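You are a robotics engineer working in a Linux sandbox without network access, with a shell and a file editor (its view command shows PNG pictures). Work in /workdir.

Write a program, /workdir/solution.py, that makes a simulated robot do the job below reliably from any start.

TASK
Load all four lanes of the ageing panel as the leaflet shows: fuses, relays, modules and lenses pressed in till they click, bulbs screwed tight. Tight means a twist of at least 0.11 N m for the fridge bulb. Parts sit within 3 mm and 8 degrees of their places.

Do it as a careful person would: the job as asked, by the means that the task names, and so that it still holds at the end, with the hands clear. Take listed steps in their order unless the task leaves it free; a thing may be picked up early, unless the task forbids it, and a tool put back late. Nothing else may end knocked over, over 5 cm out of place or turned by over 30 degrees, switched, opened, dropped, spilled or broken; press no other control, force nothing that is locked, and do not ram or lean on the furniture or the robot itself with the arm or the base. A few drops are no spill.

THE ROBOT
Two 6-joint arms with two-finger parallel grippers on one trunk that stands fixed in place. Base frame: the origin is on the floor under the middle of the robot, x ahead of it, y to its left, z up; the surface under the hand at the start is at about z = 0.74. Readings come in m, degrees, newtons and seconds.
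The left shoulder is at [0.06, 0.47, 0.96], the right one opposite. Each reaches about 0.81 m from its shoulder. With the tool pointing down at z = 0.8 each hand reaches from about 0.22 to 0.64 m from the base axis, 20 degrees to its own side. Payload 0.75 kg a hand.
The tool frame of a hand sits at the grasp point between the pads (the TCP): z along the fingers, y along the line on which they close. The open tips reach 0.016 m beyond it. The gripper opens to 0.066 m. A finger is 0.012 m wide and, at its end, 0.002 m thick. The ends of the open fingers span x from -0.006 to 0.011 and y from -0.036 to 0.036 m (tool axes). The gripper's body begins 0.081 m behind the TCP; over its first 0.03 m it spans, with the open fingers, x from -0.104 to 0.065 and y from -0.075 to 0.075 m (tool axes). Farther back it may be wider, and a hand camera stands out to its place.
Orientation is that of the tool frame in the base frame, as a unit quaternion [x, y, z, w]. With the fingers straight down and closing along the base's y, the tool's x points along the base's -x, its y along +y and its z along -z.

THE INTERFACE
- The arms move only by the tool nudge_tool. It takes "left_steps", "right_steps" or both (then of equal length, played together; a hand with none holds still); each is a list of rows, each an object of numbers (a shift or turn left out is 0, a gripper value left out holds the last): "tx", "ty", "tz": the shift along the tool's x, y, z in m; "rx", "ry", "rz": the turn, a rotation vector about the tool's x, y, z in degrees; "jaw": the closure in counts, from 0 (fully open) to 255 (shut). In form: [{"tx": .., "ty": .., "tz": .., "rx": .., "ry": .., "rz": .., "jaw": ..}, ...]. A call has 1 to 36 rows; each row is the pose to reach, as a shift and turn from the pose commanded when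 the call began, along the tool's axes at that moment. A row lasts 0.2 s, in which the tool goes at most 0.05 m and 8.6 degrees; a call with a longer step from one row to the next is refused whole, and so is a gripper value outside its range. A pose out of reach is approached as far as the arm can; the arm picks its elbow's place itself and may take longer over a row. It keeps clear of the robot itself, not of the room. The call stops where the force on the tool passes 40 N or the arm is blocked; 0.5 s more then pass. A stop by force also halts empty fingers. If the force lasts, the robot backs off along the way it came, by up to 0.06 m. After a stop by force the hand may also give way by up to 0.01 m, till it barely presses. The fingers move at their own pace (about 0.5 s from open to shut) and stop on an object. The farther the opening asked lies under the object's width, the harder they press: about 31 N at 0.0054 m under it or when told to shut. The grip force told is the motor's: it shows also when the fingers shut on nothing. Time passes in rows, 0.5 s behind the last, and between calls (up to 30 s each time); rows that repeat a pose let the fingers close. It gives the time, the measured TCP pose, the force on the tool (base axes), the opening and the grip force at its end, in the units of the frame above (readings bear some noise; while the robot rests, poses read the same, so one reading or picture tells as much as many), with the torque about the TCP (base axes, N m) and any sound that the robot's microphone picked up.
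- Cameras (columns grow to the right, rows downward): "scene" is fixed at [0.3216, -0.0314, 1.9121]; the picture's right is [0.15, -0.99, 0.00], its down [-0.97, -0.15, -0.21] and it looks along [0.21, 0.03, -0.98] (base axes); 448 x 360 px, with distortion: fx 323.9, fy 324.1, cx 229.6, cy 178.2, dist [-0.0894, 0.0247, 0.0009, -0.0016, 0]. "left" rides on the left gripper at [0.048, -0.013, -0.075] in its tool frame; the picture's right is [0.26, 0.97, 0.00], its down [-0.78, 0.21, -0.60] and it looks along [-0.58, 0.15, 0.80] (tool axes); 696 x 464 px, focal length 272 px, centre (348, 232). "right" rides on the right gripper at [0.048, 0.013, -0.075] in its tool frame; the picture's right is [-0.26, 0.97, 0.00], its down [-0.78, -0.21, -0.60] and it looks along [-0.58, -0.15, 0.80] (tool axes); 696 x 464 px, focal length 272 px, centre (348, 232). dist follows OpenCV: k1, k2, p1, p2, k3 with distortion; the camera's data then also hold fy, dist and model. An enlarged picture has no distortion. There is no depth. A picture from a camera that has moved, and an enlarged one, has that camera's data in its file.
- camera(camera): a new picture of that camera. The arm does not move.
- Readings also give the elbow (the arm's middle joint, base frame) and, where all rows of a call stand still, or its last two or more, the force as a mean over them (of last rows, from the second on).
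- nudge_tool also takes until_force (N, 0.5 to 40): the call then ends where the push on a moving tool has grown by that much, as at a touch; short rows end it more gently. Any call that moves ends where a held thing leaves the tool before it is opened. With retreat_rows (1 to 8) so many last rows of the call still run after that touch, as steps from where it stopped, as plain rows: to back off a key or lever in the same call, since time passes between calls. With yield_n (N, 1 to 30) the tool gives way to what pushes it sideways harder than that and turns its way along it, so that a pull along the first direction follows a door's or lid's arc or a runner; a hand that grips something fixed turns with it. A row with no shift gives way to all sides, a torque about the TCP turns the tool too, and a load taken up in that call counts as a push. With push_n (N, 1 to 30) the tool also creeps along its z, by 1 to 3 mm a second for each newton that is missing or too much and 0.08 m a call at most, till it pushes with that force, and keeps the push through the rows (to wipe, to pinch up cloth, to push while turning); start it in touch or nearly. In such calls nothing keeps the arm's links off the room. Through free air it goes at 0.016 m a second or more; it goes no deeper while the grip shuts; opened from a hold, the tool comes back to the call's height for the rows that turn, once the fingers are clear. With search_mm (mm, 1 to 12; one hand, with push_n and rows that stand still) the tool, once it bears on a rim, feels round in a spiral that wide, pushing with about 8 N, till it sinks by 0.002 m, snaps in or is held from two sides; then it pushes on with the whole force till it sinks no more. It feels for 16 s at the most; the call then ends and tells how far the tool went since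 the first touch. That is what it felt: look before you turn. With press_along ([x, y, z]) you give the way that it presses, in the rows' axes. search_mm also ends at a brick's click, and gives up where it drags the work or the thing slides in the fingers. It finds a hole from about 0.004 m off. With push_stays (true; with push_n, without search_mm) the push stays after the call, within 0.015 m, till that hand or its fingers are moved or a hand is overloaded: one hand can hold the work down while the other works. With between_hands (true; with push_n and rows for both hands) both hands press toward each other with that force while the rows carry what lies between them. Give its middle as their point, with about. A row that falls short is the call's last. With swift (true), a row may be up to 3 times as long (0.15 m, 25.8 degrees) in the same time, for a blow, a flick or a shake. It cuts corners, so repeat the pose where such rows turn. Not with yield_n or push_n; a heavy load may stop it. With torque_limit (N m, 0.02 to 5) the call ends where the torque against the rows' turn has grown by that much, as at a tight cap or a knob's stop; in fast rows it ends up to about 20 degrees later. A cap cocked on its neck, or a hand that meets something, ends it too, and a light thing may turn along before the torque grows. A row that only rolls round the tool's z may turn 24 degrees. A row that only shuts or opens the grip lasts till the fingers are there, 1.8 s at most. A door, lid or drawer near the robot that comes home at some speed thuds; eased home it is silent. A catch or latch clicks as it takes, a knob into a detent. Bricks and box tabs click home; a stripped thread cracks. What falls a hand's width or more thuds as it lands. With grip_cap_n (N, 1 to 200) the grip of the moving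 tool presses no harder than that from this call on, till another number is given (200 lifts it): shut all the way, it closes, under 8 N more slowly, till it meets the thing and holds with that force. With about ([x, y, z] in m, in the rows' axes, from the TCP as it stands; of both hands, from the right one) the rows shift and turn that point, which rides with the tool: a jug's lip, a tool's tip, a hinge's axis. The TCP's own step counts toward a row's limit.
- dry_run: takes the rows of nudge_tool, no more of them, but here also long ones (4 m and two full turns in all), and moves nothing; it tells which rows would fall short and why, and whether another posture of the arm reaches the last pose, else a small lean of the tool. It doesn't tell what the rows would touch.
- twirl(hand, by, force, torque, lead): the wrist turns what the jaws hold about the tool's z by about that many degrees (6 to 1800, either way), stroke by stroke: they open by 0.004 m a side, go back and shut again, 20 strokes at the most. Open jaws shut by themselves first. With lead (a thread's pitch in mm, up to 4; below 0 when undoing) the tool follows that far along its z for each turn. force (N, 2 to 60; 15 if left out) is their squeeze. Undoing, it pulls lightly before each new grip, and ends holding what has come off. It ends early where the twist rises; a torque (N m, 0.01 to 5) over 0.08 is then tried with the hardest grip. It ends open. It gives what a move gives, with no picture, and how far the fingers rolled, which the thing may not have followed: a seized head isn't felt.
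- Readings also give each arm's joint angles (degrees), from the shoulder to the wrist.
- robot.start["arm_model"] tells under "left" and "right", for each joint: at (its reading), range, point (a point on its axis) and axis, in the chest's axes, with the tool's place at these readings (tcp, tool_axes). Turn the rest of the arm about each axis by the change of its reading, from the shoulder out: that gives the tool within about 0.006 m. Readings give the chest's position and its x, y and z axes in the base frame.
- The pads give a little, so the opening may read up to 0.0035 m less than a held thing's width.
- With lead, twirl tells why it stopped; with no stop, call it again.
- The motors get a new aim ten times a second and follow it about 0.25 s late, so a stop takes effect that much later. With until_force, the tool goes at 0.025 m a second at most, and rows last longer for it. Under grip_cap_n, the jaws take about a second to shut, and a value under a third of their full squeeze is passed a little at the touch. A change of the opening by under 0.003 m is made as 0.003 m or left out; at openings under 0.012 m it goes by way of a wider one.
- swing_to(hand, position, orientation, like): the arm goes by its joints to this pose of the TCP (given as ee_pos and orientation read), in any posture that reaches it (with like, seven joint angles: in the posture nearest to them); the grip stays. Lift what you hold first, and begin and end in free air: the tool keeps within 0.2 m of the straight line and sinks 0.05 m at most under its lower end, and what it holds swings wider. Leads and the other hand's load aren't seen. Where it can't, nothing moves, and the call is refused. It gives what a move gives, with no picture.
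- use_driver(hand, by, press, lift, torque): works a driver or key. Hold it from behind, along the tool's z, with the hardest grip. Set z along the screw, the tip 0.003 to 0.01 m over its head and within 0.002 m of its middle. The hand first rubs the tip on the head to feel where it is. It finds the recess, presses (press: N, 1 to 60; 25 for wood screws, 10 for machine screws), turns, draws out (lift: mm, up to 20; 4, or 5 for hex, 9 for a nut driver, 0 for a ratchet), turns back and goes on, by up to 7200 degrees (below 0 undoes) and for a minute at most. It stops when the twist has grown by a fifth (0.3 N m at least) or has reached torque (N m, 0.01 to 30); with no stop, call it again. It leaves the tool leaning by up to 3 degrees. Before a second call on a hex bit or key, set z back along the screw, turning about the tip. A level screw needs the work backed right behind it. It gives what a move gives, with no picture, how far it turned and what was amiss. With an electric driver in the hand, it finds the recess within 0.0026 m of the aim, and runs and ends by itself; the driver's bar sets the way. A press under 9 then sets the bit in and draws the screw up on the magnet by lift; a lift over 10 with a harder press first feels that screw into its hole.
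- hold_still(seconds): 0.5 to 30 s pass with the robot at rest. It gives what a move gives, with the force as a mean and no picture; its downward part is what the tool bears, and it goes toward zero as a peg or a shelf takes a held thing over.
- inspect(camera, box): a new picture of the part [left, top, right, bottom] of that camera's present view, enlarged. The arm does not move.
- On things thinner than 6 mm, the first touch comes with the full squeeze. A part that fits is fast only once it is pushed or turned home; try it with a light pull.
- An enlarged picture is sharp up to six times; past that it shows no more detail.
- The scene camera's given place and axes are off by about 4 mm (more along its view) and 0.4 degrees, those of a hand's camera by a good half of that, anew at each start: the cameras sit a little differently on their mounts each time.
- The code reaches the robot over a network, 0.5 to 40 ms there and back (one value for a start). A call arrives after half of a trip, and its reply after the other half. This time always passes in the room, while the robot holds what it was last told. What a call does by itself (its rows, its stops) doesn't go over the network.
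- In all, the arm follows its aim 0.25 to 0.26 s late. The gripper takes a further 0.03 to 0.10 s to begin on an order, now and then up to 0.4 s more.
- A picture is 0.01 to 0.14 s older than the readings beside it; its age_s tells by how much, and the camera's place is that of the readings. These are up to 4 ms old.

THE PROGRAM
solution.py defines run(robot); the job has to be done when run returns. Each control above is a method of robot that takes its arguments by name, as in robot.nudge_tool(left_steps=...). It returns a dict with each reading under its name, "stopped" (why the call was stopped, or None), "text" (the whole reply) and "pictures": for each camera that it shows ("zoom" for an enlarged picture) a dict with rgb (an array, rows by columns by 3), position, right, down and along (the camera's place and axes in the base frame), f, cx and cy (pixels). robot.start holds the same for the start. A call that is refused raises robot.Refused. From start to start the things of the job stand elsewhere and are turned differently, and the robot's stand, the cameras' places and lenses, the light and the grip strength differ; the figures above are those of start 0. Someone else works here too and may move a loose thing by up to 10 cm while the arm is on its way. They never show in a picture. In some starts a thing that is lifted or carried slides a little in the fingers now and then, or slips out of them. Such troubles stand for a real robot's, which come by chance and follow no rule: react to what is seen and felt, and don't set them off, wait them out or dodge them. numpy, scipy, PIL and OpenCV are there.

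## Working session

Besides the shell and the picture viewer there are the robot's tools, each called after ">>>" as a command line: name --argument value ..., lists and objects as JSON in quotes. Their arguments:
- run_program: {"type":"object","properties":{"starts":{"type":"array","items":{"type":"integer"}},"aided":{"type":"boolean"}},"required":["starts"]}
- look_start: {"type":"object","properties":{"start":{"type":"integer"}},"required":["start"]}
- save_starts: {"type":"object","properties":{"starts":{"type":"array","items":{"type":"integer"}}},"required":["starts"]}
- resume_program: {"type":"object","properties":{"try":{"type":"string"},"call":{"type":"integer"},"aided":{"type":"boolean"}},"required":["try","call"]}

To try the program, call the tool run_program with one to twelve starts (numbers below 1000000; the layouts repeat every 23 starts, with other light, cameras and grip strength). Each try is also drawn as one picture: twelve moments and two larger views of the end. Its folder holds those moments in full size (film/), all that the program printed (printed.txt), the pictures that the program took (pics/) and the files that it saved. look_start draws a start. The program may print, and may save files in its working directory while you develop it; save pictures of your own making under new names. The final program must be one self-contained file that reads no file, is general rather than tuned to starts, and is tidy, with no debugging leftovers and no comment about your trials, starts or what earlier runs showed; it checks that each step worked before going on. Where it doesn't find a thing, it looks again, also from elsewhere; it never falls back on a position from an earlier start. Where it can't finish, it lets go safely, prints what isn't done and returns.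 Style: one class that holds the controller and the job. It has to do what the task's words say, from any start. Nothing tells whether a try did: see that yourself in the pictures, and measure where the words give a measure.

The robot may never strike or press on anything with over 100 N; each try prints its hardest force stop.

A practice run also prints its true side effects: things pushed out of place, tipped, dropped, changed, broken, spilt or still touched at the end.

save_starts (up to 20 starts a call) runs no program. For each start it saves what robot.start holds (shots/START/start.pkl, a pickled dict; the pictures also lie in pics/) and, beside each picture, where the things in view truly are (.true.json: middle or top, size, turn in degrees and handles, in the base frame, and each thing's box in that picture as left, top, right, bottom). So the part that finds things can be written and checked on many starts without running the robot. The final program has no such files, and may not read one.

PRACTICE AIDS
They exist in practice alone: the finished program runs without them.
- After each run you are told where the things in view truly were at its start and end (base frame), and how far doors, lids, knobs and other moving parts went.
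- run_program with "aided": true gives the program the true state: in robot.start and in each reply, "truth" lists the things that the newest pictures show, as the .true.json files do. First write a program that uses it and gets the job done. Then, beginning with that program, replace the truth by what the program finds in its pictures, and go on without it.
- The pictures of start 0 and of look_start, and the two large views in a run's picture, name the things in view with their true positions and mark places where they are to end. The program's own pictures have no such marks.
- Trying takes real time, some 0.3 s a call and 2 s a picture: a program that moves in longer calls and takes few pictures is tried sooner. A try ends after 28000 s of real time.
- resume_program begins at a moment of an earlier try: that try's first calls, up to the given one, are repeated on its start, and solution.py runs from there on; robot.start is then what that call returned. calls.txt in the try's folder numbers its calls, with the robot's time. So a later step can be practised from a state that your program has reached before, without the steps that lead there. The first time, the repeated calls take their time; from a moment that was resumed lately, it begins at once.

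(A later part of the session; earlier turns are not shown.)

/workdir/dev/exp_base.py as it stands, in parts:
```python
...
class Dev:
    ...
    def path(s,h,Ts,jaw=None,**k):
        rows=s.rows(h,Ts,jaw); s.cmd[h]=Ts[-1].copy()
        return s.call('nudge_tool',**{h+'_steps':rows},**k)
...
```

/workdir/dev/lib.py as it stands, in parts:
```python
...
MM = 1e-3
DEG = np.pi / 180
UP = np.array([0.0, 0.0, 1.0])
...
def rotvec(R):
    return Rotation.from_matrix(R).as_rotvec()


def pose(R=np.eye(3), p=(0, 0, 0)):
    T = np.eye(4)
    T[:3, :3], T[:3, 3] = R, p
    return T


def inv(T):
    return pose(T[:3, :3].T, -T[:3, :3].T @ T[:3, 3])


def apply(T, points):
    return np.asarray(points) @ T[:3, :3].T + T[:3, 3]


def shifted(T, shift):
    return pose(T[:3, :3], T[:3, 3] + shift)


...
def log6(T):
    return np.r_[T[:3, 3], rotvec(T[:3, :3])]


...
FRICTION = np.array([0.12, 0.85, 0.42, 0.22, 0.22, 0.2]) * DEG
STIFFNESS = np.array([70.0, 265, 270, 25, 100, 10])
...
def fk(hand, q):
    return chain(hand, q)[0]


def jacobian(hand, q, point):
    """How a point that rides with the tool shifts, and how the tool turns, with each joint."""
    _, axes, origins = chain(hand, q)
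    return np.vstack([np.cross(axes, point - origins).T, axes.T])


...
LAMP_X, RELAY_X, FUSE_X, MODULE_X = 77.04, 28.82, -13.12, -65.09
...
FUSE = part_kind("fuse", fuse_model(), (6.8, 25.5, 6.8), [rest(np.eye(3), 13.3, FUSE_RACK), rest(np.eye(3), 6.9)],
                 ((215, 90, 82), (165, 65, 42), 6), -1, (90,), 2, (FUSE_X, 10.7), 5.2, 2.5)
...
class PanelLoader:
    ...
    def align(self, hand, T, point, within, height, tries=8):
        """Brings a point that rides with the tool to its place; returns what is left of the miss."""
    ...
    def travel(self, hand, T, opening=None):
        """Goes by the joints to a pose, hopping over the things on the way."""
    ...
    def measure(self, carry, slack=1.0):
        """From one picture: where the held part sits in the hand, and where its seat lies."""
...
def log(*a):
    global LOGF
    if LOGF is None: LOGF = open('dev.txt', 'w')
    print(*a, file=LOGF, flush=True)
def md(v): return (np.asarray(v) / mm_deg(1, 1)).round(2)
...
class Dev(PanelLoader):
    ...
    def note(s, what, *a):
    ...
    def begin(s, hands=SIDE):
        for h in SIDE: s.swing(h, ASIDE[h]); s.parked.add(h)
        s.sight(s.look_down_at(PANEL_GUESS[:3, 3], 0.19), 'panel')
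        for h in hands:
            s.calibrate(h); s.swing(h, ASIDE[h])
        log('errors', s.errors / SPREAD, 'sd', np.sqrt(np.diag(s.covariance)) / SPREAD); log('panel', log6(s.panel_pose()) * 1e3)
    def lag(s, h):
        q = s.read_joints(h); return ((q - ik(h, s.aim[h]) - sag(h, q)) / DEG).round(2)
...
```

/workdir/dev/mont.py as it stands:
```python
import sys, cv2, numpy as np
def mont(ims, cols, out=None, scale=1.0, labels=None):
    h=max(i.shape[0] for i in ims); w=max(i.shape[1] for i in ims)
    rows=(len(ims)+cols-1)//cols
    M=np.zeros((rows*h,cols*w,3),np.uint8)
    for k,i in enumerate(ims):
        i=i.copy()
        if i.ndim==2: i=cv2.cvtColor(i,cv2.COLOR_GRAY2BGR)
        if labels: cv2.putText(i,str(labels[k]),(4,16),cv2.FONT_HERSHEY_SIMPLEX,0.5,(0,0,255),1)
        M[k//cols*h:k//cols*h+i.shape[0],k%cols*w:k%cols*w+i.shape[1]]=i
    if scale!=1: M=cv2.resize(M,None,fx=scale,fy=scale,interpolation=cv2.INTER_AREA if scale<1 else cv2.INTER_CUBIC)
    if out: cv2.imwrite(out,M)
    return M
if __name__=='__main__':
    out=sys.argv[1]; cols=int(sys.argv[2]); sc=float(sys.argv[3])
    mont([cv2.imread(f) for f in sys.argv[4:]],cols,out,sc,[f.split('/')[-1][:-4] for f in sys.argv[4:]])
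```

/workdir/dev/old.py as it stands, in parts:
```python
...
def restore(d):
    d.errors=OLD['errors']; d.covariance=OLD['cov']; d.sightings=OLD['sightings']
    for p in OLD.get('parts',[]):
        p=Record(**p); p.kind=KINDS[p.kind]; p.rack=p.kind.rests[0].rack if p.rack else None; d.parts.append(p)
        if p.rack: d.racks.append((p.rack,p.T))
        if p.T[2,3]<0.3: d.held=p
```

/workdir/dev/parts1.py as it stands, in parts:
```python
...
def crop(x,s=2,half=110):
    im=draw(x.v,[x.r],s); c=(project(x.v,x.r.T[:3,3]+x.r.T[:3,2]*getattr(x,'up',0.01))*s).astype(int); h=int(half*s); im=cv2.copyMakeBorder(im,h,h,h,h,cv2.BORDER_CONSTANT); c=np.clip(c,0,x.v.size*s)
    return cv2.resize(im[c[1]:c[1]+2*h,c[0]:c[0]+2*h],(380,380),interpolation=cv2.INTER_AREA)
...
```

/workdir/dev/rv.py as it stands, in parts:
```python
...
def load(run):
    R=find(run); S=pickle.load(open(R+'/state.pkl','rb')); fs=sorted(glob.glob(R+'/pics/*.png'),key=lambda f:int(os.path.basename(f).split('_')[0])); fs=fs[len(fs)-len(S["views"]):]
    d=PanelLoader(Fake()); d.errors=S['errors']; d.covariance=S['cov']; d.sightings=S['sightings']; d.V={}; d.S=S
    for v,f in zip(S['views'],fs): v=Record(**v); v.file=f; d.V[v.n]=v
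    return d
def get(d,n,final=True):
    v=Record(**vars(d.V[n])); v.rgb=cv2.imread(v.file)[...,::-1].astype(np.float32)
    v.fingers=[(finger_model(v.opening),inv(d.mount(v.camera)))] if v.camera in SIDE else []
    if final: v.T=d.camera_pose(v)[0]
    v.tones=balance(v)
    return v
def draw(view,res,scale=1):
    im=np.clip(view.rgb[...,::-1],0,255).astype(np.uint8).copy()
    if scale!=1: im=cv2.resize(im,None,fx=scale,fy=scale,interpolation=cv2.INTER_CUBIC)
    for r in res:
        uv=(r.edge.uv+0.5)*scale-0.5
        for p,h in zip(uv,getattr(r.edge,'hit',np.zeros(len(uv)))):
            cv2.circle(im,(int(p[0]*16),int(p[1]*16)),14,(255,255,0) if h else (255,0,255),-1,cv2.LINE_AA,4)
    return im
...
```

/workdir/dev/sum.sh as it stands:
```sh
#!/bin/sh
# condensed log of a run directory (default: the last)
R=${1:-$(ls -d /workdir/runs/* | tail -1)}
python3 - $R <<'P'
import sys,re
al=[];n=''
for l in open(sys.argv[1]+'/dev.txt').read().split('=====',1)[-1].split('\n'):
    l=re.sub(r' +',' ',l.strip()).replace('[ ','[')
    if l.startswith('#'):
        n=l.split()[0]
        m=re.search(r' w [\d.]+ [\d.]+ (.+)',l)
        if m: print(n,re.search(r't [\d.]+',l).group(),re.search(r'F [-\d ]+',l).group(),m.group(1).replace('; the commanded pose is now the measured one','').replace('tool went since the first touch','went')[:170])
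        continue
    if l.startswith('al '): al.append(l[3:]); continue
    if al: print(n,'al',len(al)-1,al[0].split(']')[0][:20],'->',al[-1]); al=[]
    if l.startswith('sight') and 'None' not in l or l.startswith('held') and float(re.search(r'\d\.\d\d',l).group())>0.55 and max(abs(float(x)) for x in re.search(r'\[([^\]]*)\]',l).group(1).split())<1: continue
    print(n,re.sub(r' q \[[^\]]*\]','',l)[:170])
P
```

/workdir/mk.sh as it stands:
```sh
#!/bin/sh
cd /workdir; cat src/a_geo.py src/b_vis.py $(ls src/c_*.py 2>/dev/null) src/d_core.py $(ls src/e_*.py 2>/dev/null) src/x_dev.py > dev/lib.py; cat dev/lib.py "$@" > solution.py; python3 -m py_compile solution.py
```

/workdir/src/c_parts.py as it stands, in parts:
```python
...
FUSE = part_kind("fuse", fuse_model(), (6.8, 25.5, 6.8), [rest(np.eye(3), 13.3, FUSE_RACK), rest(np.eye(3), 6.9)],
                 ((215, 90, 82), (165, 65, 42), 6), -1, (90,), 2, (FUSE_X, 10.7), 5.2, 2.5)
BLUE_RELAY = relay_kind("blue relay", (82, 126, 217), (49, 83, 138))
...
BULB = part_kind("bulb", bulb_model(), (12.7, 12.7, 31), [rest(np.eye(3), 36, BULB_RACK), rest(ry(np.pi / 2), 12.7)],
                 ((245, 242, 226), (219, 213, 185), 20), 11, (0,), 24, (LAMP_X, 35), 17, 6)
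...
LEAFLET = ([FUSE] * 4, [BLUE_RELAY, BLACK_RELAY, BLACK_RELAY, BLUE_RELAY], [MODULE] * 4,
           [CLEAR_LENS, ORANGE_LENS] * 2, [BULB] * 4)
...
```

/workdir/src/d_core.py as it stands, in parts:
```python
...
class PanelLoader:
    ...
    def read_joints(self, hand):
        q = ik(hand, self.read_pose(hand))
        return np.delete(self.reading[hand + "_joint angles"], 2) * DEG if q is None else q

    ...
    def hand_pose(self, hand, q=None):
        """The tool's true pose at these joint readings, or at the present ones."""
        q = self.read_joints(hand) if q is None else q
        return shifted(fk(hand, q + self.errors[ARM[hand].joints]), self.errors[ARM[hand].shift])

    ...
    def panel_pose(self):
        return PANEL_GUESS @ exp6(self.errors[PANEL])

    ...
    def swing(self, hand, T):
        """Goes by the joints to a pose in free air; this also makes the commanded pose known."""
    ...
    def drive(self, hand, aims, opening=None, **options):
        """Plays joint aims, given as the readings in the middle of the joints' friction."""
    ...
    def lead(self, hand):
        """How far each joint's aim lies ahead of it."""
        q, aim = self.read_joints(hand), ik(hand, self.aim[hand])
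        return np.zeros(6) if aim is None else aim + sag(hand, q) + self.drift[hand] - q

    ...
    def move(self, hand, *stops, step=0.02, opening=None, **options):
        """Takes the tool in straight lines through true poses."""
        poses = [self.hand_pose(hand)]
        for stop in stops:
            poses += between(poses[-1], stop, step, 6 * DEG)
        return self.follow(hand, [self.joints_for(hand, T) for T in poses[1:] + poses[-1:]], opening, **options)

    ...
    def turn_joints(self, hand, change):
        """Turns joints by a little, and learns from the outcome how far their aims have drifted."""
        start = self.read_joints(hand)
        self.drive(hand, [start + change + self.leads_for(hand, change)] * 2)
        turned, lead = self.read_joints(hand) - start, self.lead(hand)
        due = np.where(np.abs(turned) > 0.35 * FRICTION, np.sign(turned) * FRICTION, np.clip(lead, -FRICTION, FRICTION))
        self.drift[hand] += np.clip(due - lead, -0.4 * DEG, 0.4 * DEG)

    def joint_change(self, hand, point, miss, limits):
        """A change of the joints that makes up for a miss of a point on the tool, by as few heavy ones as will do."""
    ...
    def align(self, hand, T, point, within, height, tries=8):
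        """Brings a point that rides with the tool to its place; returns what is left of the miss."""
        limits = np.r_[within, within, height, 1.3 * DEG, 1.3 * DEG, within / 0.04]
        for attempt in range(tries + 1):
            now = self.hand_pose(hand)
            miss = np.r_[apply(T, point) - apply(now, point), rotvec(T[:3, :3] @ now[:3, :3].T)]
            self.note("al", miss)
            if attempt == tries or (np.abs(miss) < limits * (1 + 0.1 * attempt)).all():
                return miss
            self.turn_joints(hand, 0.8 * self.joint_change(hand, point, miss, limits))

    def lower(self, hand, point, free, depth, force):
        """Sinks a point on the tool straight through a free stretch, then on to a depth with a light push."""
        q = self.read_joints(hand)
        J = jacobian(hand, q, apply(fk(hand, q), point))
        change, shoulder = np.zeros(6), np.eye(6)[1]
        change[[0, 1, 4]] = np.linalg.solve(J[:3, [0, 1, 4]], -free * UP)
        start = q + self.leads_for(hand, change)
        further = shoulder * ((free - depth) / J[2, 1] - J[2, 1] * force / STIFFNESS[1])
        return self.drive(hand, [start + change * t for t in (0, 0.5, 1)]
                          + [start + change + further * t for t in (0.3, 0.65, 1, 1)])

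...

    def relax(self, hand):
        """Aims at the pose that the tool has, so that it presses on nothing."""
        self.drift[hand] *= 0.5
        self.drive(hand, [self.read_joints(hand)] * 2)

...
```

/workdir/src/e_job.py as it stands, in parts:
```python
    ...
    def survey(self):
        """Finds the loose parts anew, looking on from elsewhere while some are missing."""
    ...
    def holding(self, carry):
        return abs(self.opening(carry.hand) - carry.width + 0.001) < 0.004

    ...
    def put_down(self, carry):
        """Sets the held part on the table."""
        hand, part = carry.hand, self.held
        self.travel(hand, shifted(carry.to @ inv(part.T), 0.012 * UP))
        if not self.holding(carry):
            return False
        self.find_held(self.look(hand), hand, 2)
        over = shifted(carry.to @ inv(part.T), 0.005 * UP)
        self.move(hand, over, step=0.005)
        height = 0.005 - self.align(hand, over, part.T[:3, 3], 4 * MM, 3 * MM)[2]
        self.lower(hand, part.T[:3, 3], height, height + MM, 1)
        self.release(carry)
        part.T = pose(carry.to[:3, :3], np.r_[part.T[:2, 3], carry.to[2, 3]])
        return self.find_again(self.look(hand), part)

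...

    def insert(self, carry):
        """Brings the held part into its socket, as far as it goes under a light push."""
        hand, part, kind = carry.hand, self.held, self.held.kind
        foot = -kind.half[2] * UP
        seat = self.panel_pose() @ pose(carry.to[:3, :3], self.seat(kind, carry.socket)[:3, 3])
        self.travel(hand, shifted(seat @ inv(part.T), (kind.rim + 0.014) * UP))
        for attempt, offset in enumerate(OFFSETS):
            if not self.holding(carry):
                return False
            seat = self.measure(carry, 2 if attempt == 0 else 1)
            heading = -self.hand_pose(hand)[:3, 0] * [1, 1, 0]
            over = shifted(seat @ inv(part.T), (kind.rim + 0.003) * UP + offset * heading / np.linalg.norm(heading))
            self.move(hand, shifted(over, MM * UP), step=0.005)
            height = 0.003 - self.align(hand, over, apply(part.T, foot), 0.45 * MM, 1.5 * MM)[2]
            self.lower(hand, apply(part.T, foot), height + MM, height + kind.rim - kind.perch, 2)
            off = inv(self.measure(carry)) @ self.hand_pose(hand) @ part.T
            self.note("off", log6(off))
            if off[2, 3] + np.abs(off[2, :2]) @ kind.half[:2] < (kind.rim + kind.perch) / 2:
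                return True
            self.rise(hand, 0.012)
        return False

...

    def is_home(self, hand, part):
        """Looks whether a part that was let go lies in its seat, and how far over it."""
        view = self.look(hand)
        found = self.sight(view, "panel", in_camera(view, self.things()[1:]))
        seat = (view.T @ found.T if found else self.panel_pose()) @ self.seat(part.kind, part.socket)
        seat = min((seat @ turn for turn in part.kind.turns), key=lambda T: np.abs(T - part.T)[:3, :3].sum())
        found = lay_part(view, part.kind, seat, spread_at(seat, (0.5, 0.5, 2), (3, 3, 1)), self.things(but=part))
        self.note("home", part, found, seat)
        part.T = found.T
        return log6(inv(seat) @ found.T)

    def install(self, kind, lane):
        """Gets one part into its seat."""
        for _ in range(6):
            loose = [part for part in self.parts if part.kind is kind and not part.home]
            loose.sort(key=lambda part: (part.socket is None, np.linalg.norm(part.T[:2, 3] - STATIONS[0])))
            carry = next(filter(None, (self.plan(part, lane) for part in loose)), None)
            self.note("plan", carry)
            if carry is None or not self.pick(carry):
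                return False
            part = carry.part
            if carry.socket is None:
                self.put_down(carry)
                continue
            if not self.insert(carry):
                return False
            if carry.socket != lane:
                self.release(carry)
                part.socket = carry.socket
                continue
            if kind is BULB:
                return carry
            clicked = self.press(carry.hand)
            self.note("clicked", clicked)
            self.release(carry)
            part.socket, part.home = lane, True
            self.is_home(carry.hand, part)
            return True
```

```bash
cd /workdir; R=$(ls -d runs/* | tail -1); echo $R; grep -E "TRIAL|slid|END|held|home|heard" $R/dev.txt | sed 's/  */ /g' | cut -c1-170
```

```text
runs/027_start0
 held fuse 0.71 0.22 [-0.07 0.6 -0.89 1.72 0.07 0.72] at [517.6 5.1 790.6] [([0.52, 0.008, 0.79], -89.0, 9)]
 held fuse 0.64 -0.02 [ 0.02 -0.51 -0.08 -0.69 0.03 -0.85] at [518.7 0.3 780.9] [([0.521, 0.003, 0.781], -90.0, 10)]
TRIAL -1 [-0.08 2.44 5.97 0.6 0.71 -0.6 ] [-0.06 -1.27 0.09 0.15 -0.12 -0.46]
slid F 2 [-0.18 2.82 5.46 0.61 1.04 -0.56] [-0.04 -1.22 0.15 0.32 -0.17 -0.18] [0.2, 0.9, 6.9]
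slid F 4 [-0.17 2.99 4.43 0.58 1.43 -0.66] [-0.05 -1.45 -0.03 0.72 -0.17 -0.33] [2.0, 0.3, 9.8]
slid F 6 [-0.11 2.93 4.45 0.17 1.58 -0.87] [-0.03 -1.65 -0.77 0.4 0.47 0.48] [-0.4, 1.8, 12.0]
slid F 8 [-0.01 2.96 4.26 -0.24 1.89 -1.02] [ 0.01 -2.02 -0.7 0.83 0.14 0.38] [-1.8, 1.7, 13.1]
slid F 10 [-0.04 2.88 4.06 -0.68 2.43 -1.33] [ 0.02 -2.35 -0.77 1.19 -0.02 0.11] [-4.1, 2.4, 14.7]
slid F 13 [ 0.2 2.69 1.24 -1.61 3.03 -1.36] [ 0.21 -2.63 -0.96 1.08 -0.44 0.81] [-2.0, 0.5, 14.8]
 held fuse 0.69 -0.09 [ 0.04 0.34 1.68 -7.89 0.38 0.93] at [518.5 0.4 777.9] [([0.521, 0.003, 0.778], -90.0, 13)]
END [-0.05 2.68 2.66 6.17 2.77 -0.27]
slid relaxed [-0.14 2.98 2.46 6.17 2.77 -0.27]
 held fuse 0.67 0.09 [ 0.03 -0.2 -0.04 -0.86 -0.08 -0.8 ] at [518.7 2.3 788.6] [([0.521, 0.005, 0.789], -91.0, 13)]
 held fuse 0.72 0.02 [-0.12 0.33 0.13 0.35 -0.06 0.23] at [519. -1.1 780.2] [([0.521, 0.001, 0.78], -89.0, 10)]
TRIAL 3 [-0.35 3.94 5.12 -0.08 0.44 0.35] [ 0.07 -1.23 0.44 0.01 -0.4 -0.5 ]
slid F 2 [-0.01 3.92 5.19 -0.26 0.5 0.12] [ 0.11 -1.23 0.07 0.11 -0.19 -0.43] [-7.3, 5.1, 2.8]
slid F 4 [-0.29 3.88 5.04 -0.59 0.37 -0.02] [ 0.08 -1.12 -0.89 0.23 0.32 -0.01] [5.5, -4.7, 9.8]
slid F 6 [-0.12 3.85 5.1 -0.84 0.31 -0.13] [ 0.11 -1.66 -0.53 0.66 -0.08 -0.15] [-7.3, 4.8, 7.5]
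slid F 8 [-0.09 3.86 4.99 -1.33 0.44 -0.02] [ 0.23 -2.03 -0.57 0.56 -0.35 0.26] [-7.1, 3.7, 8.8]
slid F 10 [-0.2 3.68 4.71 -1.74 0.69 -0.03] [ 0.2 -2.39 -0.51 0.95 -0.6 -0.06] [-0.7, -0.1, 13.2]
slid F 13 [ 0.22 3.77 3.58 -2.33 0.96 -0.12] [ 0.29 -2.69 -0.87 1.18 -0.61 0.05] [-3.6, 1.6, 15.4]
 held fuse 0.75 -0.02 [-0.09 0.04 0.83 -4.29 0.05 -0.24] at [518.3 -0.8 779.5] [([0.521, 0.002, 0.779], -90.0, 11)]
END [ 0.04 3.71 4.47 1.95 1.05 -0.36]
slid relaxed [ 0.26 3.87 4.42 1.7 1.15 -0.42]
 held fuse 0.79 0.19 [ 0.05 -0.1 -0.05 -0.25 0.07 -0.05] at [518.8 0.3 792.7] [([0.521, 0.003, 0.793], -90.0, 10)]
 held fuse 0.74 0.12 [-0.09 0.13 0.16 0.58 -0.03 -0.09] at [518.8 6.2 779.7] [([0.521, 0.008, 0.78], -90.0, 10)]
TRIAL -3 [-0.2 -3.07 4.64 -0.74 -0.04 -0.33] [-0.1 -1.01 -0.68 0.1 1.09 -0.25]
slid F 2 [-0.14 -3.06 4.75 -0.66 0.04 -0.3 ] [-0.04 -1.49 0.26 0.55 0.02 -0.1 ] [4.0, -3.1, 10.4]
slid F 4 [ 0.07 -3.03 4.77 -0.98 0.54 -0.34] [ 0.15 -1.93 0.34 0.19 -0.27 0.12] [-10.1, 7.2, 7.0]
slid F 6 [-0.11 -3.04 4.67 -0.91 0.78 -0.27] [-0.02 -2.13 0.16 1.01 -0.36 -0.11] [4.7, -4.0, 12.7]
slid F 8 [-0.13 -3.07 4.64 -1.07 0.98 -0.38] [ 0.02 -2.19 -0.52 1.04 0.07 -0.01] [3.3, -2.2, 15.0]
slid F 10 [-0.19 -3.07 4.52 -1.65 1.24 -0.49] [ 0.15 -2.23 -1.28 0.73 0.48 0.45] [-9.6, 8.5, 16.7]
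slid F 13 [-0.14 -3.15 4.43 -2.05 1.71 -0.71] [ 0.13 -2.99 -0.77 1.26 -0.2 0.04] [1.3, -0.1, 18.9]
 held fuse 0.74 0.11 [ 0.08 0.05 0.29 -0.84 0.03 0.43] at [518.8 6.3 779.8] [([0.521, 0.008, 0.779], -90.0, 12)]
END [-0.16 -3.07 4.55 -1.22 1.62 -0.28]
slid relaxed [ 0.06 -2.8 4.42 -1.4 1.6 -0.2 ]
 held fuse 0.77 0.16 [-0.05 0.14 0.07 -0.04 -0.16 0.06] at [519.1 6.4 795.2] [([0.522, 0.009, 0.795], -90.0, 12)]
 held fuse 0.74 0.03 [ 0.08 -0.67 -0.04 -0.56 0.14 -0.32] at [518.8 1.4 780.6] [([0.521, 0.004, 0.781], -90.0, 13)]
TRIAL -1 [-0.18 1.55 5.46 0.66 0.42 -0.26] [ 0.15 -1.76 0.68 -0.07 -0.49 -0.06]
 home fuse 0.82 0.37 [ 0.03 -0.94 5.8 -0.31 0.53 -0.03] at [518.3 1.8 781. ] [([0.521, 0.004, 0.781], -90.0, 13)]
END [-0.03 0.93 5.8 0.31 -0.53 -0.04]
```

```bash
cd /workdir; python3 - <<'E'
s=open('src/d_core.py').read()
a=s.index('    def lower('); b=s.index('    def relax(')
s=s[:a]+'''    def miss_of(self, hand, T, point):
        now = self.hand_pose(hand)
        return np.r_[apply(T, point) - apply(now, point), rotvec(T[:3, :3] @ now[:3, :3].T)]

    def point_jacobian(self, hand, point):
        q = self.read_joints(hand)
        return jacobian(hand, q, apply(fk(hand, q), point))

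    def poise(self, hand, T, point, within, tries=6):
        """Turns the lighter joints till sinking the shoulder alone would bring a point on the tool to its place."""
        limits = np.r_[within, within, 0.3 * MM, 1.3 * DEG, 1.3 * DEG, within / 0.04]
        for attempt in range(tries + 1):
            miss, sinking = self.miss_of(hand, T, point), self.point_jacobian(hand, point)[:, 1]
            height, left = -miss[2], miss - sinking * miss[2] / sinking[2]
            self.note("al", left + np.eye(6)[2] * height)
            if attempt == tries or height > 0.6 * MM and (np.abs(left) < limits * (1 + 0.15 * attempt)).all():
                return height
            change = 0.8 * self.joint_change(hand, point, left, limits)
            below = height - change[1] * sinking[2]
            change[1] = (4 * MM - below) / sinking[2] if below < 1.5 * MM else 0
            self.turn_joints(hand, change)

    def lower(self, hand, point, depth, force):
        """Sinks a point on the tool by the shoulder alone, and leaves it bearing down lightly."""
        q, lever = self.read_joints(hand), -self.point_jacobian(hand, point)[2, 1]
        first = np.clip(self.lead(hand)[1], 0, FRICTION[1])
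        last = FRICTION[1] + depth / lever + lever * force / STIFFNESS[1]
        self.drift[hand] *= 0.3
        return self.drive(hand, [q + np.eye(6)[1] * (first + t * (last - first)) for t in (0.25, 0.5, 0.75, 1, 1)])

    def lift(self, hand, point, height):
        """Raises a point on the tool by the shoulder alone."""
        q, lever = self.read_joints(hand), -self.point_jacobian(hand, point)[2, 1]
        self.drift[hand] *= 0.3
        return self.drive(hand, [q - np.eye(6)[1] * (FRICTION[1] + t * height / lever) for t in (0, 0.5, 1, 1)])

'''+s[b:]
s=s.replace('''            now = self.hand_pose(hand)
            miss = np.r_[apply(T, point) - apply(now, point), rotvec(T[:3, :3] @ now[:3, :3].T)]
            self.note("al", miss)''','''            miss = self.miss_of(hand, T, point)
            self.note("al", miss)''')
s=s.replace('''        q = self.read_joints(hand)
        J = jacobian(hand, q, apply(fk(hand, q), point)) / limits[:, None]''','''        J = self.point_jacobian(hand, point) / limits[:, None]''')
open('src/d_core.py','w').write(s)
E
cat > dev/e17.py <<'E'
def go(d):
    restore(d); hand='left'; part=d.held; kind=FUSE; foot=-kind.half[2]*UP
    to=d.panel_pose()@d.seat(kind,0)
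    at=d.hand_pose(hand)@part.T
    to=min((to@t for t in kind.turns),key=lambda T:np.abs(T-at)[:3,:3].sum())
    carry=Record(hand=hand,part=part,socket=0,to=to,width=0.0136)
    d.swing(hand,shifted(to@inv(part.T),0.025*UP))
    log('=====')
    seat=d.measure(carry)
    d.move(hand,shifted(seat@inv(part.T),0.011*UP),step=0.005)
    seat=d.measure(carry); point=apply(part.T,foot)
    off=lambda: log6(inv(seat)@d.hand_pose(hand)@part.T)
    for k in range(16):
        T=shifted(seat@inv(part.T),5.6*MM*UP)
        h=d.poise(hand,T,point,0.6*MM)
        d.lower(hand,point,h,1.5)
        log('TRIAL',md(off()),d.lag(hand))
        d.lift(hand,point,4*MM)
E
./mk.sh dev/old.py dev/e17.py
```

```text
(no output)
```

>>> resume_program --try "025_start0" --call 68

```text
start 0: the program ran to its end; ended at 192 s after 65 calls; force stops 0; side effects: age fuse3 is still touched; picture: runs/028_start0/film.png
truly, at the start (base frame, m): banded fuse middle [0.544, 0.303, 0.753], turned 12.0 degrees; banded fuse middle [0.556, 0.247, 0.753], turned 12.0 degrees; banded fuse middle [0.567, 0.192, 0.753], turned 12.0 degrees; banded fuse middle [0.579, 0.133, 0.753], turned 12.0 degrees; blue relay middle [0.349, 0.263, 0.758], turned -117.0 degrees; black relay middle [0.361, 0.069, 0.758], turned -86.0 degrees; black relay middle [0.352, 0.02, 0.758], turned -123.0 degrees; blue relay middle [0.471, 0.199, 0.758], turned -109.0 degrees; chip module middle [0.446, -0.334, 0.746], turned -121.0 degrees; chip module middle [0.511, -0.371, 0.746], turned -100.0 degrees; chip module middle [0.393, -0.405, 0.746], turned -88.0 degrees; chip module middle [0.421, -0.515, 0.746], turned -80.0 degrees; clear lens middle [0.584, -0.338, 0.751], turned -86.0 degrees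; orange lens middle [0.683, -0.37, 0.751], turned -106.0 degrees; clear lens middle [0.587, -0.444, 0.751], turned -91.0 degrees; orange lens middle [0.662, -0.528, 0.751], turned -76.0 degrees
truly, at the end (base frame, m): banded fuse middle [0.544, 0.304, 0.753], turned 12.0 degrees; banded fuse middle [0.556, 0.247, 0.753], turned 12.0 degrees; banded fuse middle [0.52, 0.006, 0.783], turned -90.0 degrees; blue relay middle [0.349, 0.263, 0.758], turned -117.0 degrees; black relay middle [0.361, 0.069, 0.758], turned -86.0 degrees; black relay middle [0.352, 0.02, 0.758], turned -123.0 degrees; chip module middle [0.446, -0.334, 0.746], turned -121.0 degrees; chip module middle [0.511, -0.371, 0.746], turned -100.0 degrees; chip module middle [0.393, -0.405, 0.746], turned -88.0 degrees; chip module middle [0.421, -0.515, 0.746], turned -80.0 degrees; clear lens middle [0.584, -0.338, 0.751], turned -86.0 degrees; orange lens middle [0.683, -0.37, 0.751], turned -106.0 degrees; clear lens middle [0.587, -0.444, 0.751], turned -91.0 degrees; orange lens middle [0.662, -0.528, 0.751], turned -76.0 degrees; fridge bulb middle [0.667, 0.33, 0.776], turned -95.0 degrees; fridge bulb middle [0.662, 0.272, 0.776], turned -95.0 degrees
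```

```bash
cd /workdir; dev/sum.sh | cut -c1-130
```

```text
 
 held fuse 0.72 0.22 [-0.04 0.51 -0.93 1.64 0.17 0.66] at [517.4 5.6 789.8]
#8 al 3 [0.41 -1.83 5.63 -0. -> [0.11 -0.28 3.59 -0.68 0.33 0.13]
#8 TRIAL [-0.11 -0.24 6.43 -0.68 0.88 -0.44] [0.03 -1.29 0.3 -0.18 -0.3 -0.44]
#11 al 1 [0.47 -0.84 2.1 -1.0 -> [-0.53 0.36 3.4 -0.59 0.62 0.19]
#11 TRIAL [-0.28 0.68 6.26 -0.58 0.77 -0.39] [0.04 -1.14 0.02 -0.02 -0.04 -0.24]
#13 al 0 [0.32 0.34 2.66 -0.7 -> [0.32 0.34 2.66 -0.74 0.82 0.57]
#13 TRIAL [-0.06 0.14 6.11 -0.83 0.93 -0.59] [-0.01 -1.11 -0.06 -0.2 0.02 0.07]
#15 al 0 [0.13 -0.34 0.77 -1. -> [0.13 -0.34 0.77 -1.05 0.85 0.52]
#15 TRIAL [-0.03 -0.1 6.36 -1.09 1.09 -0.8 ] [0.01 -1.08 -0.14 -0.13 0.11 -0.2 ]
#19 al 2 [0.19 -0.9 1.22 -1.4 -> [-0.66 -0.7 3.8 -0.71 0.13 0.12]
#19 TRIAL [0.02 -0.41 6.26 -0.67 0.31 -0.31] [0.04 -1.27 0.3 0.06 -0.05 -0.36]
#22 al 1 [0.12 -0.85 2.44 -0. -> [-0. 0.21 3.92 -0.61 0.02 0.07]
#22 TRIAL [-0.01 0.48 6.25 -0.75 0.23 -0.35] [0.04 -1.08 -0.18 -0.25 0.11 -0.07]
#25 al 1 [0.63 -0.01 3.45 -0. -> [0.06 -0.01 4.63 -0.65 -0.03 0.07]
#25 TRIAL [-0.26 0.37 5.94 -0.77 0.41 -0.36] [0.07 -1.1 -0.06 -0.24 -0.13 -0.23]
#27 al 0 [0.16 0.42 2.04 -0.9 -> [0.16 0.42 2.04 -0.95 0.24 0.56]
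#27 TRIAL [-0.35 -0.06 6.39 -1.1 0.28 -0.51] [-0.03 -1.15 -0.06 -0.28 0.1 0.24]
#31 al 2 [0.38 -0.67 2.45 -1. -> [-0.57 0.49 4.52 -0.81 -0.42 -0.03]
#31 TRIAL [-0.1 0.58 6.13 -0.91 -0.22 -0.09] [0.07 -1.28 0.18 -0.16 -0.05 -0.11]
#36 al 3 [0.85 -0.6 1.18 -1.2 -> [-0.2 -0.12 4.88 -0.91 -0.27 -0.27]
#36 TRIAL [-0.24 0.77 6.14 -0.74 0.06 0.11] [0.08 -1.15 0.17 0.08 -0.27 -0.36]
#44 al 6 [-0.34 1.34 3.76 -0. -> [-0.84 0.82 7.89 -0.56 0.14 0.02]
#44 TRIAL [-0.01 0.82 6.11 -0.42 0.41 -0.36] [-0.02 -1.33 0.51 0.33 -0.25 -0.82]
#49 al 3 [0.17 1.28 2.32 -0.5 -> [-0.79 0.7 3.06 -0.31 0.01 -0.34]
#49 TRIAL [-0.12 1.6 5.89 -0.49 0.43 -0.18] [0.13 -1.07 -0.02 -0.32 0.04 -0.28]
#53 al 2 [0.12 1.7 1.5 -0.57  -> [-0.71 0.15 3.47 -0.36 -0.08 -0.06]
#53 TRIAL [-1.39 -0.28 7.1 -0.49 0.23 -0.09] [0.01 -1.25 0.14 -0.24 -0.13 -0.1 ]
#58 al 3 [-0.77 -1.23 3.06 -0 -> [-0.68 0.48 5.68 -0.52 -0.08 0.16]
#58 TRIAL [-0.09 0.51 5.97 -0.67 0.21 -0.53] [0.03 -1.21 0.04 -0.19 0.07 -0.38]
#60 al 0 [0.43 -0.05 1.34 -0. -> [0.43 -0.05 1.34 -0.92 0.14 0.61]
#60 TRIAL [-0.1 -0.25 5.9 -1. 0.39 -0.55] [0.01 -1.2 0.16 -0.17 -0.24 -0.02]
#64 al 2 [0.18 -1.57 0.76 -1. -> [0.41 -0.53 2.45 -0.89 -0.24 0.03]
#64 TRIAL [0.05 0.26 5.81 -1. 0.18 -0.46] [0.05 -0.95 -0.33 -0.29 0.09 -0.21]
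#65 
```

```bash
cd /workdir; python3 - <<'E'
s=open('src/e_job.py').read()
a=s.index('    def insert('); b=s.index('    def is_home(')
s=s[:a]+'''    def land(self, carry, offset):
        """Sets the held part down in its socket with a light push; returns how it lies there, from its seat."""
        hand, part, kind = carry.hand, self.held, self.held.kind
        seat = self.measure(carry)
        foot, T = apply(part.T, -kind.half[2] * UP), shifted(seat @ inv(part.T), kind.rim * UP + offset)
        height = self.poise(hand, T, foot, 0.6 * MM)
        self.lower(hand, foot, height + kind.rim - kind.perch + 0.5 * MM, 1.5)
        off = log6(inv(self.measure(carry)) @ self.hand_pose(hand) @ part.T)
        self.note("off", off)
        return off

    def insert(self, carry, press):
        """Brings the held part into its socket and, if asked, presses it till it clicks."""
        hand, part, kind = carry.hand, self.held, self.held.kind
        seat = self.panel_pose() @ pose(carry.to[:3, :3], self.seat(kind, carry.socket)[:3, 3])
        self.travel(hand, shifted(seat @ inv(part.T), (kind.rim + 0.014) * UP))
        for attempt in range(8):
            if not self.holding(carry):
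                return False
            if attempt == 0 or self.held_off(carry, seat):
                seat = self.measure(carry, 2)
                self.move(hand, shifted(seat @ inv(part.T), (kind.rim + 0.004) * UP), step=0.005)
            off = self.land(carry, np.zeros(3))
            entered = off[2] < kind.rim - 1.5 * MM or (np.abs(off[:2]) < (0.8 if press else 1.6) * MM).all()
            if entered and (not press or self.press(hand, part.T[:3, 3], off[2])):
                return True
            self.relax(hand)
            height = (self.hand_pose(hand) @ part.T - seat)[2, 3]
            self.lift(hand, part.T[:3, 3], max(kind.rim - height, 0) + 0.004)
        return False

    def held_off(self, carry, seat):
        off = log6(inv(seat) @ self.hand_pose(carry.hand) @ self.held.T)
        return np.abs(off[:2]).max() > 4 * MM or np.abs(off[3:]).max() > 2.5 * DEG

    def press(self, hand, point, depth):
        """Pushes a point on the tool straight down, harder and harder, till a click is heard."""
        q, J = self.read_joints(hand), self.point_jacobian(hand, point)
        down = np.linalg.solve(J.T @ J + 0.01 ** 2 * np.eye(6), -J[2] * depth)
        start, T = q + FRICTION * np.eye(6)[1], self.hand_pose(hand)
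        self.drift[hand] *= 0
        for low, high in ((2, 12), (12, 20), (20, 27), (27, 33)):
            aims = [start + down * min(force / 12, 1) - J[2] * force / STIFFNESS for force in np.linspace(low, high, 6)]
            reply = self.drive(hand, aims[1:] + aims[-1:])
            self.note("pressed", high, -self.miss_of(hand, T, point))
            if "snap" in reply["text"] or "click" in reply["text"]:
                return True
            if reply["stopped"]:
                break
        return False

'''+s[b:]
s=s.replace('''            if not self.insert(carry):
                return False
''','''            if not self.insert(carry, carry.socket == lane and kind is not BULB):
                return False
''').replace('''            clicked = self.press(carry.hand)
            self.note("clicked", clicked)
''','')
s=s.replace('''        height = 0.005 - self.align(hand, over, part.T[:3, 3], 4 * MM, 3 * MM)[2]
        self.lower(hand, part.T[:3, 3], height, height + MM, 1)''','''        height = self.poise(hand, carry.to @ inv(part.T), part.T[:3, 3], 4 * MM)
        self.lower(hand, part.T[:3, 3], height + 2 * MM, 1)''')
open('src/e_job.py','w').write(s)
s=open('src/c_parts.py').read()
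s=s.replace("(FUSE_X, 10.7), 5.2, 2.5)","(FUSE_X, 10.7), 5.8, 5.8)")
open('src/c_parts.py','w').write(s)
E
cat > dev/e14.py <<'E'
def go(d):
    d.begin(); d.survey(); log([(p.kind.name,p.T[:2,3].round(3).tolist()) for p in d.parts])
    for step in LEAFLET[:4]:
        for lane in (2,0):
            log('=====',step[lane].name,lane)
            if not d.install(step[lane],lane):
                print('failed',step[lane].name,lane)
                if d.held: return
E
./mk.sh dev/e14.py
```

```text
(no output)
```

>>> run_program --starts '[0]' --aided true

```text
start 0: the program ran to its end; ended at 427 s after 291 calls; force stops 0; side effects: none; picture: runs/029_start0/film.png
truly, at the start (base frame, m): banded fuse middle [0.544, 0.303, 0.753], turned 12.0 degrees; banded fuse middle [0.556, 0.247, 0.753], turned 12.0 degrees; banded fuse middle [0.567, 0.192, 0.753], turned 12.0 degrees; banded fuse middle [0.579, 0.133, 0.753], turned 12.0 degrees; blue relay middle [0.349, 0.263, 0.758], turned -117.0 degrees; black relay middle [0.361, 0.069, 0.758], turned -86.0 degrees; black relay middle [0.352, 0.02, 0.758], turned -123.0 degrees; blue relay middle [0.471, 0.199, 0.758], turned -109.0 degrees; chip module middle [0.446, -0.334, 0.746], turned -121.0 degrees; chip module middle [0.511, -0.371, 0.746], turned -100.0 degrees; chip module middle [0.393, -0.405, 0.746], turned -88.0 degrees; chip module middle [0.421, -0.515, 0.746], turned -80.0 degrees; clear lens middle [0.584, -0.338, 0.751], turned -86.0 degrees; orange lens middle [0.683, -0.37, 0.751], turned -106.0 degrees; clear lens middle [0.587, -0.444, 0.751], turned -91.0 degrees; orange lens middle [0.662, -0.528, 0.751], turned -76.0 degrees
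truly, at the end (base frame, m): banded fuse middle [0.544, 0.304, 0.753], turned 12.0 degrees; banded fuse middle [0.556, 0.247, 0.753], turned 12.0 degrees; banded fuse middle [0.521, 0.005, 0.775], turned -90.0 degrees; banded fuse middle [0.521, -0.135, 0.775], turned -90.0 degrees; blue relay middle [0.349, 0.263, 0.758], turned -117.0 degrees; black relay middle [0.361, 0.069, 0.758], turned -86.0 degrees; black relay middle [0.562, -0.135, 0.782], turned -91.0 degrees; blue relay middle [0.562, 0.006, 0.783], turned -89.0 degrees; chip module middle [0.446, -0.334, 0.746], turned -121.0 degrees; chip module middle [0.511, -0.371, 0.746], turned -100.0 degrees; chip module middle [0.393, -0.405, 0.746], turned -88.0 degrees; chip module middle [0.421, -0.515, 0.746], turned -80.0 degrees; orange lens middle [0.683, -0.37, 0.751], turned -106.0 degrees; clear lens middle [0.469, 0.005, 0.776], turned -90.0 degrees; orange lens middle [0.662, -0.528, 0.751], turned -76.0 degrees; fridge bulb middle [0.667, 0.33, 0.776], turned -95.0 degrees
failed module 2
failed module 0
```

```bash
cd /workdir; dev/sum.sh | cut -c1-170
```

```text
 fuse 2
 PLAN fuse left cost 13.8 from [0.578 0.129 0.753] yaw 11 lean 40 to 0 [0.518 0.003 0.781] yaw -90 lean 40
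#60 find fuse 0.81 0.43 [-0.81 1.06 0.77 -0. 0. 0.32] at [577.4 130.1 754.1] [([0.579, 0.133, 0.753], 12.0, 9)]
#66 al 3 [-0.48 0.36 -3.7 -0. -> [1.13 -1.39 0.24 -0.05 -0.8 -0.21]
#76 al 3 [1.17 -1.21 5.68 -0. -> [-0.23 0.15 2.55 -0.56 0.84 0.27]
#76 held fuse 0.69 0.01 [0.25 -1.08 -0.46 -0.37 -0.19 -0.37] at [518.9 1.5 781.2] [([0.521, 0.005, 0.781], -90.0, 9)]
#76 off [-0.25 1.28 6.11 -0.24 1.2 -0.88]
#80 PLAN fuse right cost 3.7 from [0.519 0.002 0.782] yaw 89 lean 35 to 2 [0.518 -0.137 0.775] yaw 90 lean 35
#82 find fuse 0.71 0.34 [0.14 1.54 0.47 0. 0.04 1.05] at [519. 3.5 782. ] [([0.521, 0.006, 0.782], -90.0, 9)]
#87 al 2 [1.39 -0.71 -1.81 0. -> [-0.68 0.43 -0.09 0.39 0.43 0.39]
#98 al 4 [-0.27 1.63 4.51 0.6 -> [-0.18 0.57 4.59 0.71 0.03 -0.05]
#98 held fuse 0.63 -0.02 [0.14 1.03 -0.36 0.63 0.08 -0.1 ] at [518.8 -135.3 781.3] [([0.521, -0.133, 0.781], -90.0, 8)]
#98 off [-0.12 1.73 6.39 0.1 0. 0.17]
#104 al 1 [0.39 -1.63 1.16 0.1 -> [-0.22 -0.26 3.27 0.16 -0.23 -0.18]
#104 off [-0.1 0.39 6.52 0.2 0.31 0.3 ]
#106 t 169.1 F -2 0 16  heard: snap
#106 pressed 12 [-0.16 -0.2 -6.72 -0.77 -0.23 0.52]
#109 home fuse 0.78 0.28 [-0.1 -0.32 0.55 -0.16 -0.49 0.14] at [518.6 -137.7 775.3] [([0.521, -0.135, 0.775], -90.0, 9)]
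#109 ===== fuse 0
#109 PLAN fuse left cost 3.9 from [0.564 0.19 0.753] yaw 11 lean 35 to 0 [0.519 0.003 0.775] yaw -90 lean 35
#112 find fuse 0.77 0.40 [1.66 -0.67 0.96 -0. -0. 0.28] at [565.7 189. 754.3] [([0.567, 0.193, 0.753], 12.0, 9)]
#118 al 3 [-0.73 2.07 -5.56 0. -> [-0.61 0.85 0.67 -0.29 0.25 0.65]
#131 al 6 [0.64 -2.55 6.17 -0. -> [0.57 0. 4.44 -0.29 0.31 -0.23]
#131 off [-0.06 0.53 6.17 -0.29 0.59 -0.15]
#133 t 209.1 F -2 1 16  heard: snap
#133 pressed 12 [0.12 0.32 -5.42 0.52 -0.62 -0.3 ]
#136 home fuse 0.81 0.29 [0.05 0.1 0.14 -0.34 -0.16 0.02] at [518.7 2.8 775.3] [([0.521, 0.005, 0.775], -90.0, 7)]
#136 ===== black relay 2
#136 PLAN black relay right cost 2.3 from [0.349 0.019 0.758] yaw 56 lean 25 to 2 [0.561 -0.137 0.782] yaw 90 lean 25
#139 find black relay 0.62 0.52 [3.6 2.04 -2.92 -0. 0. -0.33] at [353. 21.3 755.1] [([0.352, 0.02, 0.758], -123.0, 0)]
#143 al 1 [1.2 1.23 -0.14 0.38 -> [0.44 -0.21 0.06 0.07 0.15 0.11]
#143 held black relay 0.64 0.45 [0.51 -1.03 2.54 -3.11 3.74 -0.74] at [353.4 20.3 757.6] [([0.353, 0.019, 0.758], -125.0, 1)]
#146 held black relay 0.54 0.32 [-0.88 -2.69 2.75 2.95 0.13 0.95] at [560. -141.4 808.9] [([0.562, -0.14, 0.809], -90.0, 5)]
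#148 held black relay 0.53 0.29 [0.1 -0.18 0.19 0.2 -0.12 0.17] at [561.9 -139. 796.3] [([0.564, -0.138, 0.797], -91.0, 3)]
#153 al 3 [-0.18 2.41 4.96 0.3 -> [-0.17 -0.27 4.7 0.51 0.34 0.26]
#153 held black relay 0.51 0.11 [0.09 0.18 -0.17 -0.13 -0.31 0.22] at [560.4 -136.8 788.7] [([0.562, -0.135, 0.789], -91.0, 2)]
#153 off [-0.05 0.84 6.51 -0.81 -0.59 -0.15]
#155 pressed 12 [0.07 0.39 -3.44 -0.35 -0.4 0.31]
#156 t 248.0 F -7 -2 24  heard: snap
#156 pressed 20 [-0.18 0.82 -7.2 -1.02 -0.82 0.78]
#159 home black relay 0.55 0.40 [-0.77 1.3 -1.62 -2.91 1.06 -0.18] at [559.6 -136.6 780.7] [([0.562, -0.135, 0.782], -91.0, 3)]
#159 ===== blue relay 0
#159 PLAN blue relay left cost 12.1 from [0.469 0.198 0.758] yaw -19 lean 50 to 0 [0.56 0.003 0.782] yaw -0 lean 50
#162 find blue relay 0.73 0.54 [2.33 -2.54 0.62 -0. -0. -1.04] at [471.7 195.8 758.6] [([0.471, 0.199, 0.758], -109.0, 0)]
#166 al 1 [-1.01 1.21 -1.63 -0 -> [-1.03 0.58 -0.71 0.07 -0.31 0.07]
#174 al 1 [1.91 0.95 5.93 0.23 -> [0.36 -0.19 5.06 0.61 -0.34 -0.04]
#174 off [-0.56 -0.38 8.27 -0.75 0.21 0.2 ]
#176 pressed 12 [0.68 0.79 -3.5 -0.62 0.75 0.23]
#177 pressed 20 [0.15 1. -5.88 -1.91 1.86 0.78]
#178 t 287.6 F 2 5 32  heard: snap
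#178 pressed 27 [-0.51 1.4 -8. -2.47 2.73 1.15]
#181 home blue relay 0.80 0.38 [-1.03 0.32 1.27 -3.59 -5.05 0.14] at [560.7 2.6 782.9] [([0.562, 0.006, 0.783], -89.0, 4)]
#181 ===== module 2
#181 PLAN none
#181 ===== module 0
#181 PLAN none
#181 ===== clear lens 2
#181 PLAN clear lens right cost 2.4 from [0.578 -0.34 0.751] yaw 4 lean 15 to 2 [0.467 -0.137 0.775] yaw -0 lean 15
#185 find clear lens 1.00 0.61 [1.64 0.67 0.28 -0. -0. -0.69] at [579.7 -339.8 751.6] [([0.584, -0.338, 0.751], -86.0, 0)]
#190 al 2 [-1.04 1.09 -2.17 0. -> [0.14 0.54 0.82 0.27 -0.1 0.25]
#190 held clear lens 0.98 0.53 [0.69 0.28 -0.16 -0.16 1.16 0.08] at [580.4 -339.6 751.4] [([0.584, -0.338, 0.752], -86.0, 0)]
#193 held clear lens 0.97 0.62 [-1. 0.13 0.43 0.12 -1.16 0.25] at [463.9 -135. 793.3] [([0.468, -0.134, 0.791], -90.0, 1)]
#203 al 6 [1.14 0.03 3.82 0.7  -> [-1.63 -1.11 5.08 0.46 -0.18 0.19]
#203 held clear lens 0.65 0.08 [1.19 -0.03 -0.16 0.07 0.96 -0.21] at [469. -134.5 782.4] [([0.472, -0.134, 0.78], -90.0, 0)]
#203 off [2.63 1.7 6.32 -0.5 1.22 -0.29]
#206 held clear lens 0.92 0.08 [-1.76 0.04 -0.14 0.01 -0.47 0.13] at [468. -134.4 785.5] [([0.473, -0.133, 0.784], -90.0, 0)]
#209 al 1 [-0.5 -1.06 4.3 0.61 -> [0.13 -0.27 1.92 0.66 -0.72 -0.42]
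#209 off [1.07 1.01 6.41 -0.84 0.81 0.44]
#217 al 3 [-0.64 -1.7 3.95 0.3 -> [-0.46 -0.84 4.82 0.66 -0.71 0.08]
#217 off [1.05 0.74 6.29 -0.76 1.16 -0.15]
#224 al 2 [-0.91 -0.24 3.06 0. -> [-0.66 -0.15 4.25 0.78 -0.97 0.06]
#224 off [0.67 0.28 6.17 -0.5 1.11 -0.07]
#226 t 346.2 F -4 -6 18  heard: snap
#226 pressed 12 [-1.75 0.18 -5.45 -0.07 0.47 -0.36]
#229 home clear lens 1.00 0.58 [-1.35 0.4 2.29 -0.1 0.01 -0.41] at [464.9 -136.4 778. ] [([0.469, -0.135, 0.776], -90.0, 0)]
#229 ===== clear lens 0
#229 PLAN clear lens right cost 4.5 from [0.582 -0.447 0.751] yaw 89 lean 30 to 0 [0.467 0.003 0.776] yaw 90 lean 30
#231 find clear lens 1.00 0.54 [0.95 -0.49 -0.86 -0. -0. -0.74] at [583.2 -447.1 750.4] [([0.587, -0.444, 0.751], -91.0, 0)]
#235 al 1 [2.01 0.72 -0.24 0.2 -> [0.1 0.48 -0.32 0.3 -0.14 -0.14]
#235 held clear lens 1.00 0.55 [-0.27 0.27 0.15 -1.23 -0.21 -0.22] at [583.6 -446.8 750.6] [([0.588, -0.444, 0.752], -91.0, 0)]
#238 held clear lens 0.92 0.48 [0.01 -1.29 0.39 0.69 0.74 0.37] at [464.9 2.9 796.6] [([0.467, 0.006, 0.794], -90.0, 1)]
#244 al 2 [-0.28 1.87 5.52 0.6 -> [0.03 -0.47 5.77 0.63 0.44 0.18]
#244 held clear lens 0.71 0.51 [-0.08 1.13 -0.28 -1.11 -0.28 -0.4 ] at [467.6 6.1 782.6] [([0.47, 0.008, 0.781], -90.0, 1)]
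#244 off [0.6 2.36 6.31 -1.5 -0.7 -0.82]
#247 held clear lens 0.71 0.52 [0.06 -1.37 0.32 1.25 0.37 0.5 ] at [467.9 3.8 783.9] [([0.47, 0.007, 0.782], -90.0, 1)]
#249 al 0 [-0.44 0.22 2.46 0.6 -> [-0.44 0.22 2.46 0.62 0.14 0.44]
#249 off [0.73 0.13 6.56 -0.63 0.06 -0.86]
#251 pressed 12 [0.42 0.17 -0.42 -0.08 -0.03 -0.18]
#252 pressed 20 [0.51 0.21 -0.8 -0.51 -0.47 -0.04]
#253 pressed 27 [-0.03 0.32 -1.75 -0.78 -0.8 0.29]
#254 pressed 33 [0.18 -0.01 -3.25 -1.46 -1.42 0.79]
#256 held clear lens 0.92 0.52 [-0.26 0.71 3.02 1.71 1.43 -0.95] at [470.4 4.6 787.3] [([0.473, 0.008, 0.785], -90.0, 0)]
#260 al 2 [-2.25 0.16 5.8 0.84 -> [-0.75 -0.12 6.64 0.89 -0.37 0.19]
#260 off [0.63 0.38 6.3 -0.72 0.73 0.2 ]
#262 pressed 12 [-0.04 0.26 -0.14 -0.1 -0.25 0.02]
#263 pressed 20 [-0.14 0.33 -0.31 -0.59 -0.36 -0.17]
#264 pressed 27 [-0.38 0.48 -0.64 -0.69 -0.61 -0.16]
#265 pressed 33 [-0.45 0.46 -1.81 -1.13 -0.92 0.1 ]
#267 held clear lens 0.84 0.53 [-0.05 0.48 1.76 1.39 0.37 -0.16] at [470. 4.5 785.4] [([0.472, 0.008, 0.783], -90.0, 0)]
#270 al 1 [-2.15 -0.02 3.88 0. -> [-0.53 -0.22 6.5 1. -0.57 -0.2 ]
#270 off [0.87 0.82 6.22 -0.58 0.47 0.6 ]
#276 al 1 [-1.64 -0.31 4.84 1. -> [-0.48 -0.2 3.86 1.11 -0.8 -0.42]
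#276 off [1.14 0.69 6.23 -0.91 0.71 0.53]
#283 al 2 [-1.24 0.78 2.11 1.4 -> [0.17 -0.31 3.93 1.14 -0.88 -0.22]
#283 off [-0.35 0.74 6.23 -1.24 0.89 0.35]
#285 pressed 12 [0.05 0.51 -2.46 -0.26 -0.18 -0.3 ]
#286 pressed 20 [0.06 0.48 -2.68 -0.35 -0.22 -0.47]
#287 t 423.3 F -10 -7 30  heard: snap
#287 pressed 27 [-0.64 -1.73 -7.36 -1.26 -0.13 -0.46]
#290 home clear lens 0.99 0.53 [-0.3 -1.42 1.7 -0.52 0.29 0.08] at [466.9 2.1 778.1] [([0.469, 0.005, 0.776], -90.0, 0)]
#290 
```

```bash
cd /workdir; cat > dev/ov.py <<'E'
import sys; sys.path.insert(0,'/workdir/dev')
from rv import *
# ov.py run cols scale crop(x0,y0,x1,y1) calls: pictures with the fitted outlines
d=load(sys.argv[1]); cols=int(sys.argv[2]); sc=float(sys.argv[3]); c=[int(v) for v in sys.argv[4].split(',')]; ims=[]; ns=[]
for n in map(int,sys.argv[5:]):
    n=min(d.V,key=lambda k:abs(k-n-0.1)); v=get(d,n); im=draw(v,getattr(v,'fits',[])[-1:],sc); ns.append(n)
    ims.append(im[int(c[1]*sc):int(c[3]*sc),int(c[0]*sc):int(c[2]*sc)])
mont(ims,cols,'/workdir/v/a.png',1,ns)
E
python3 dev/ov.py 29 3 1.3 148,0,548,340 140 144 147 154 160 182 194 204 230
```

```text
(no output)
```

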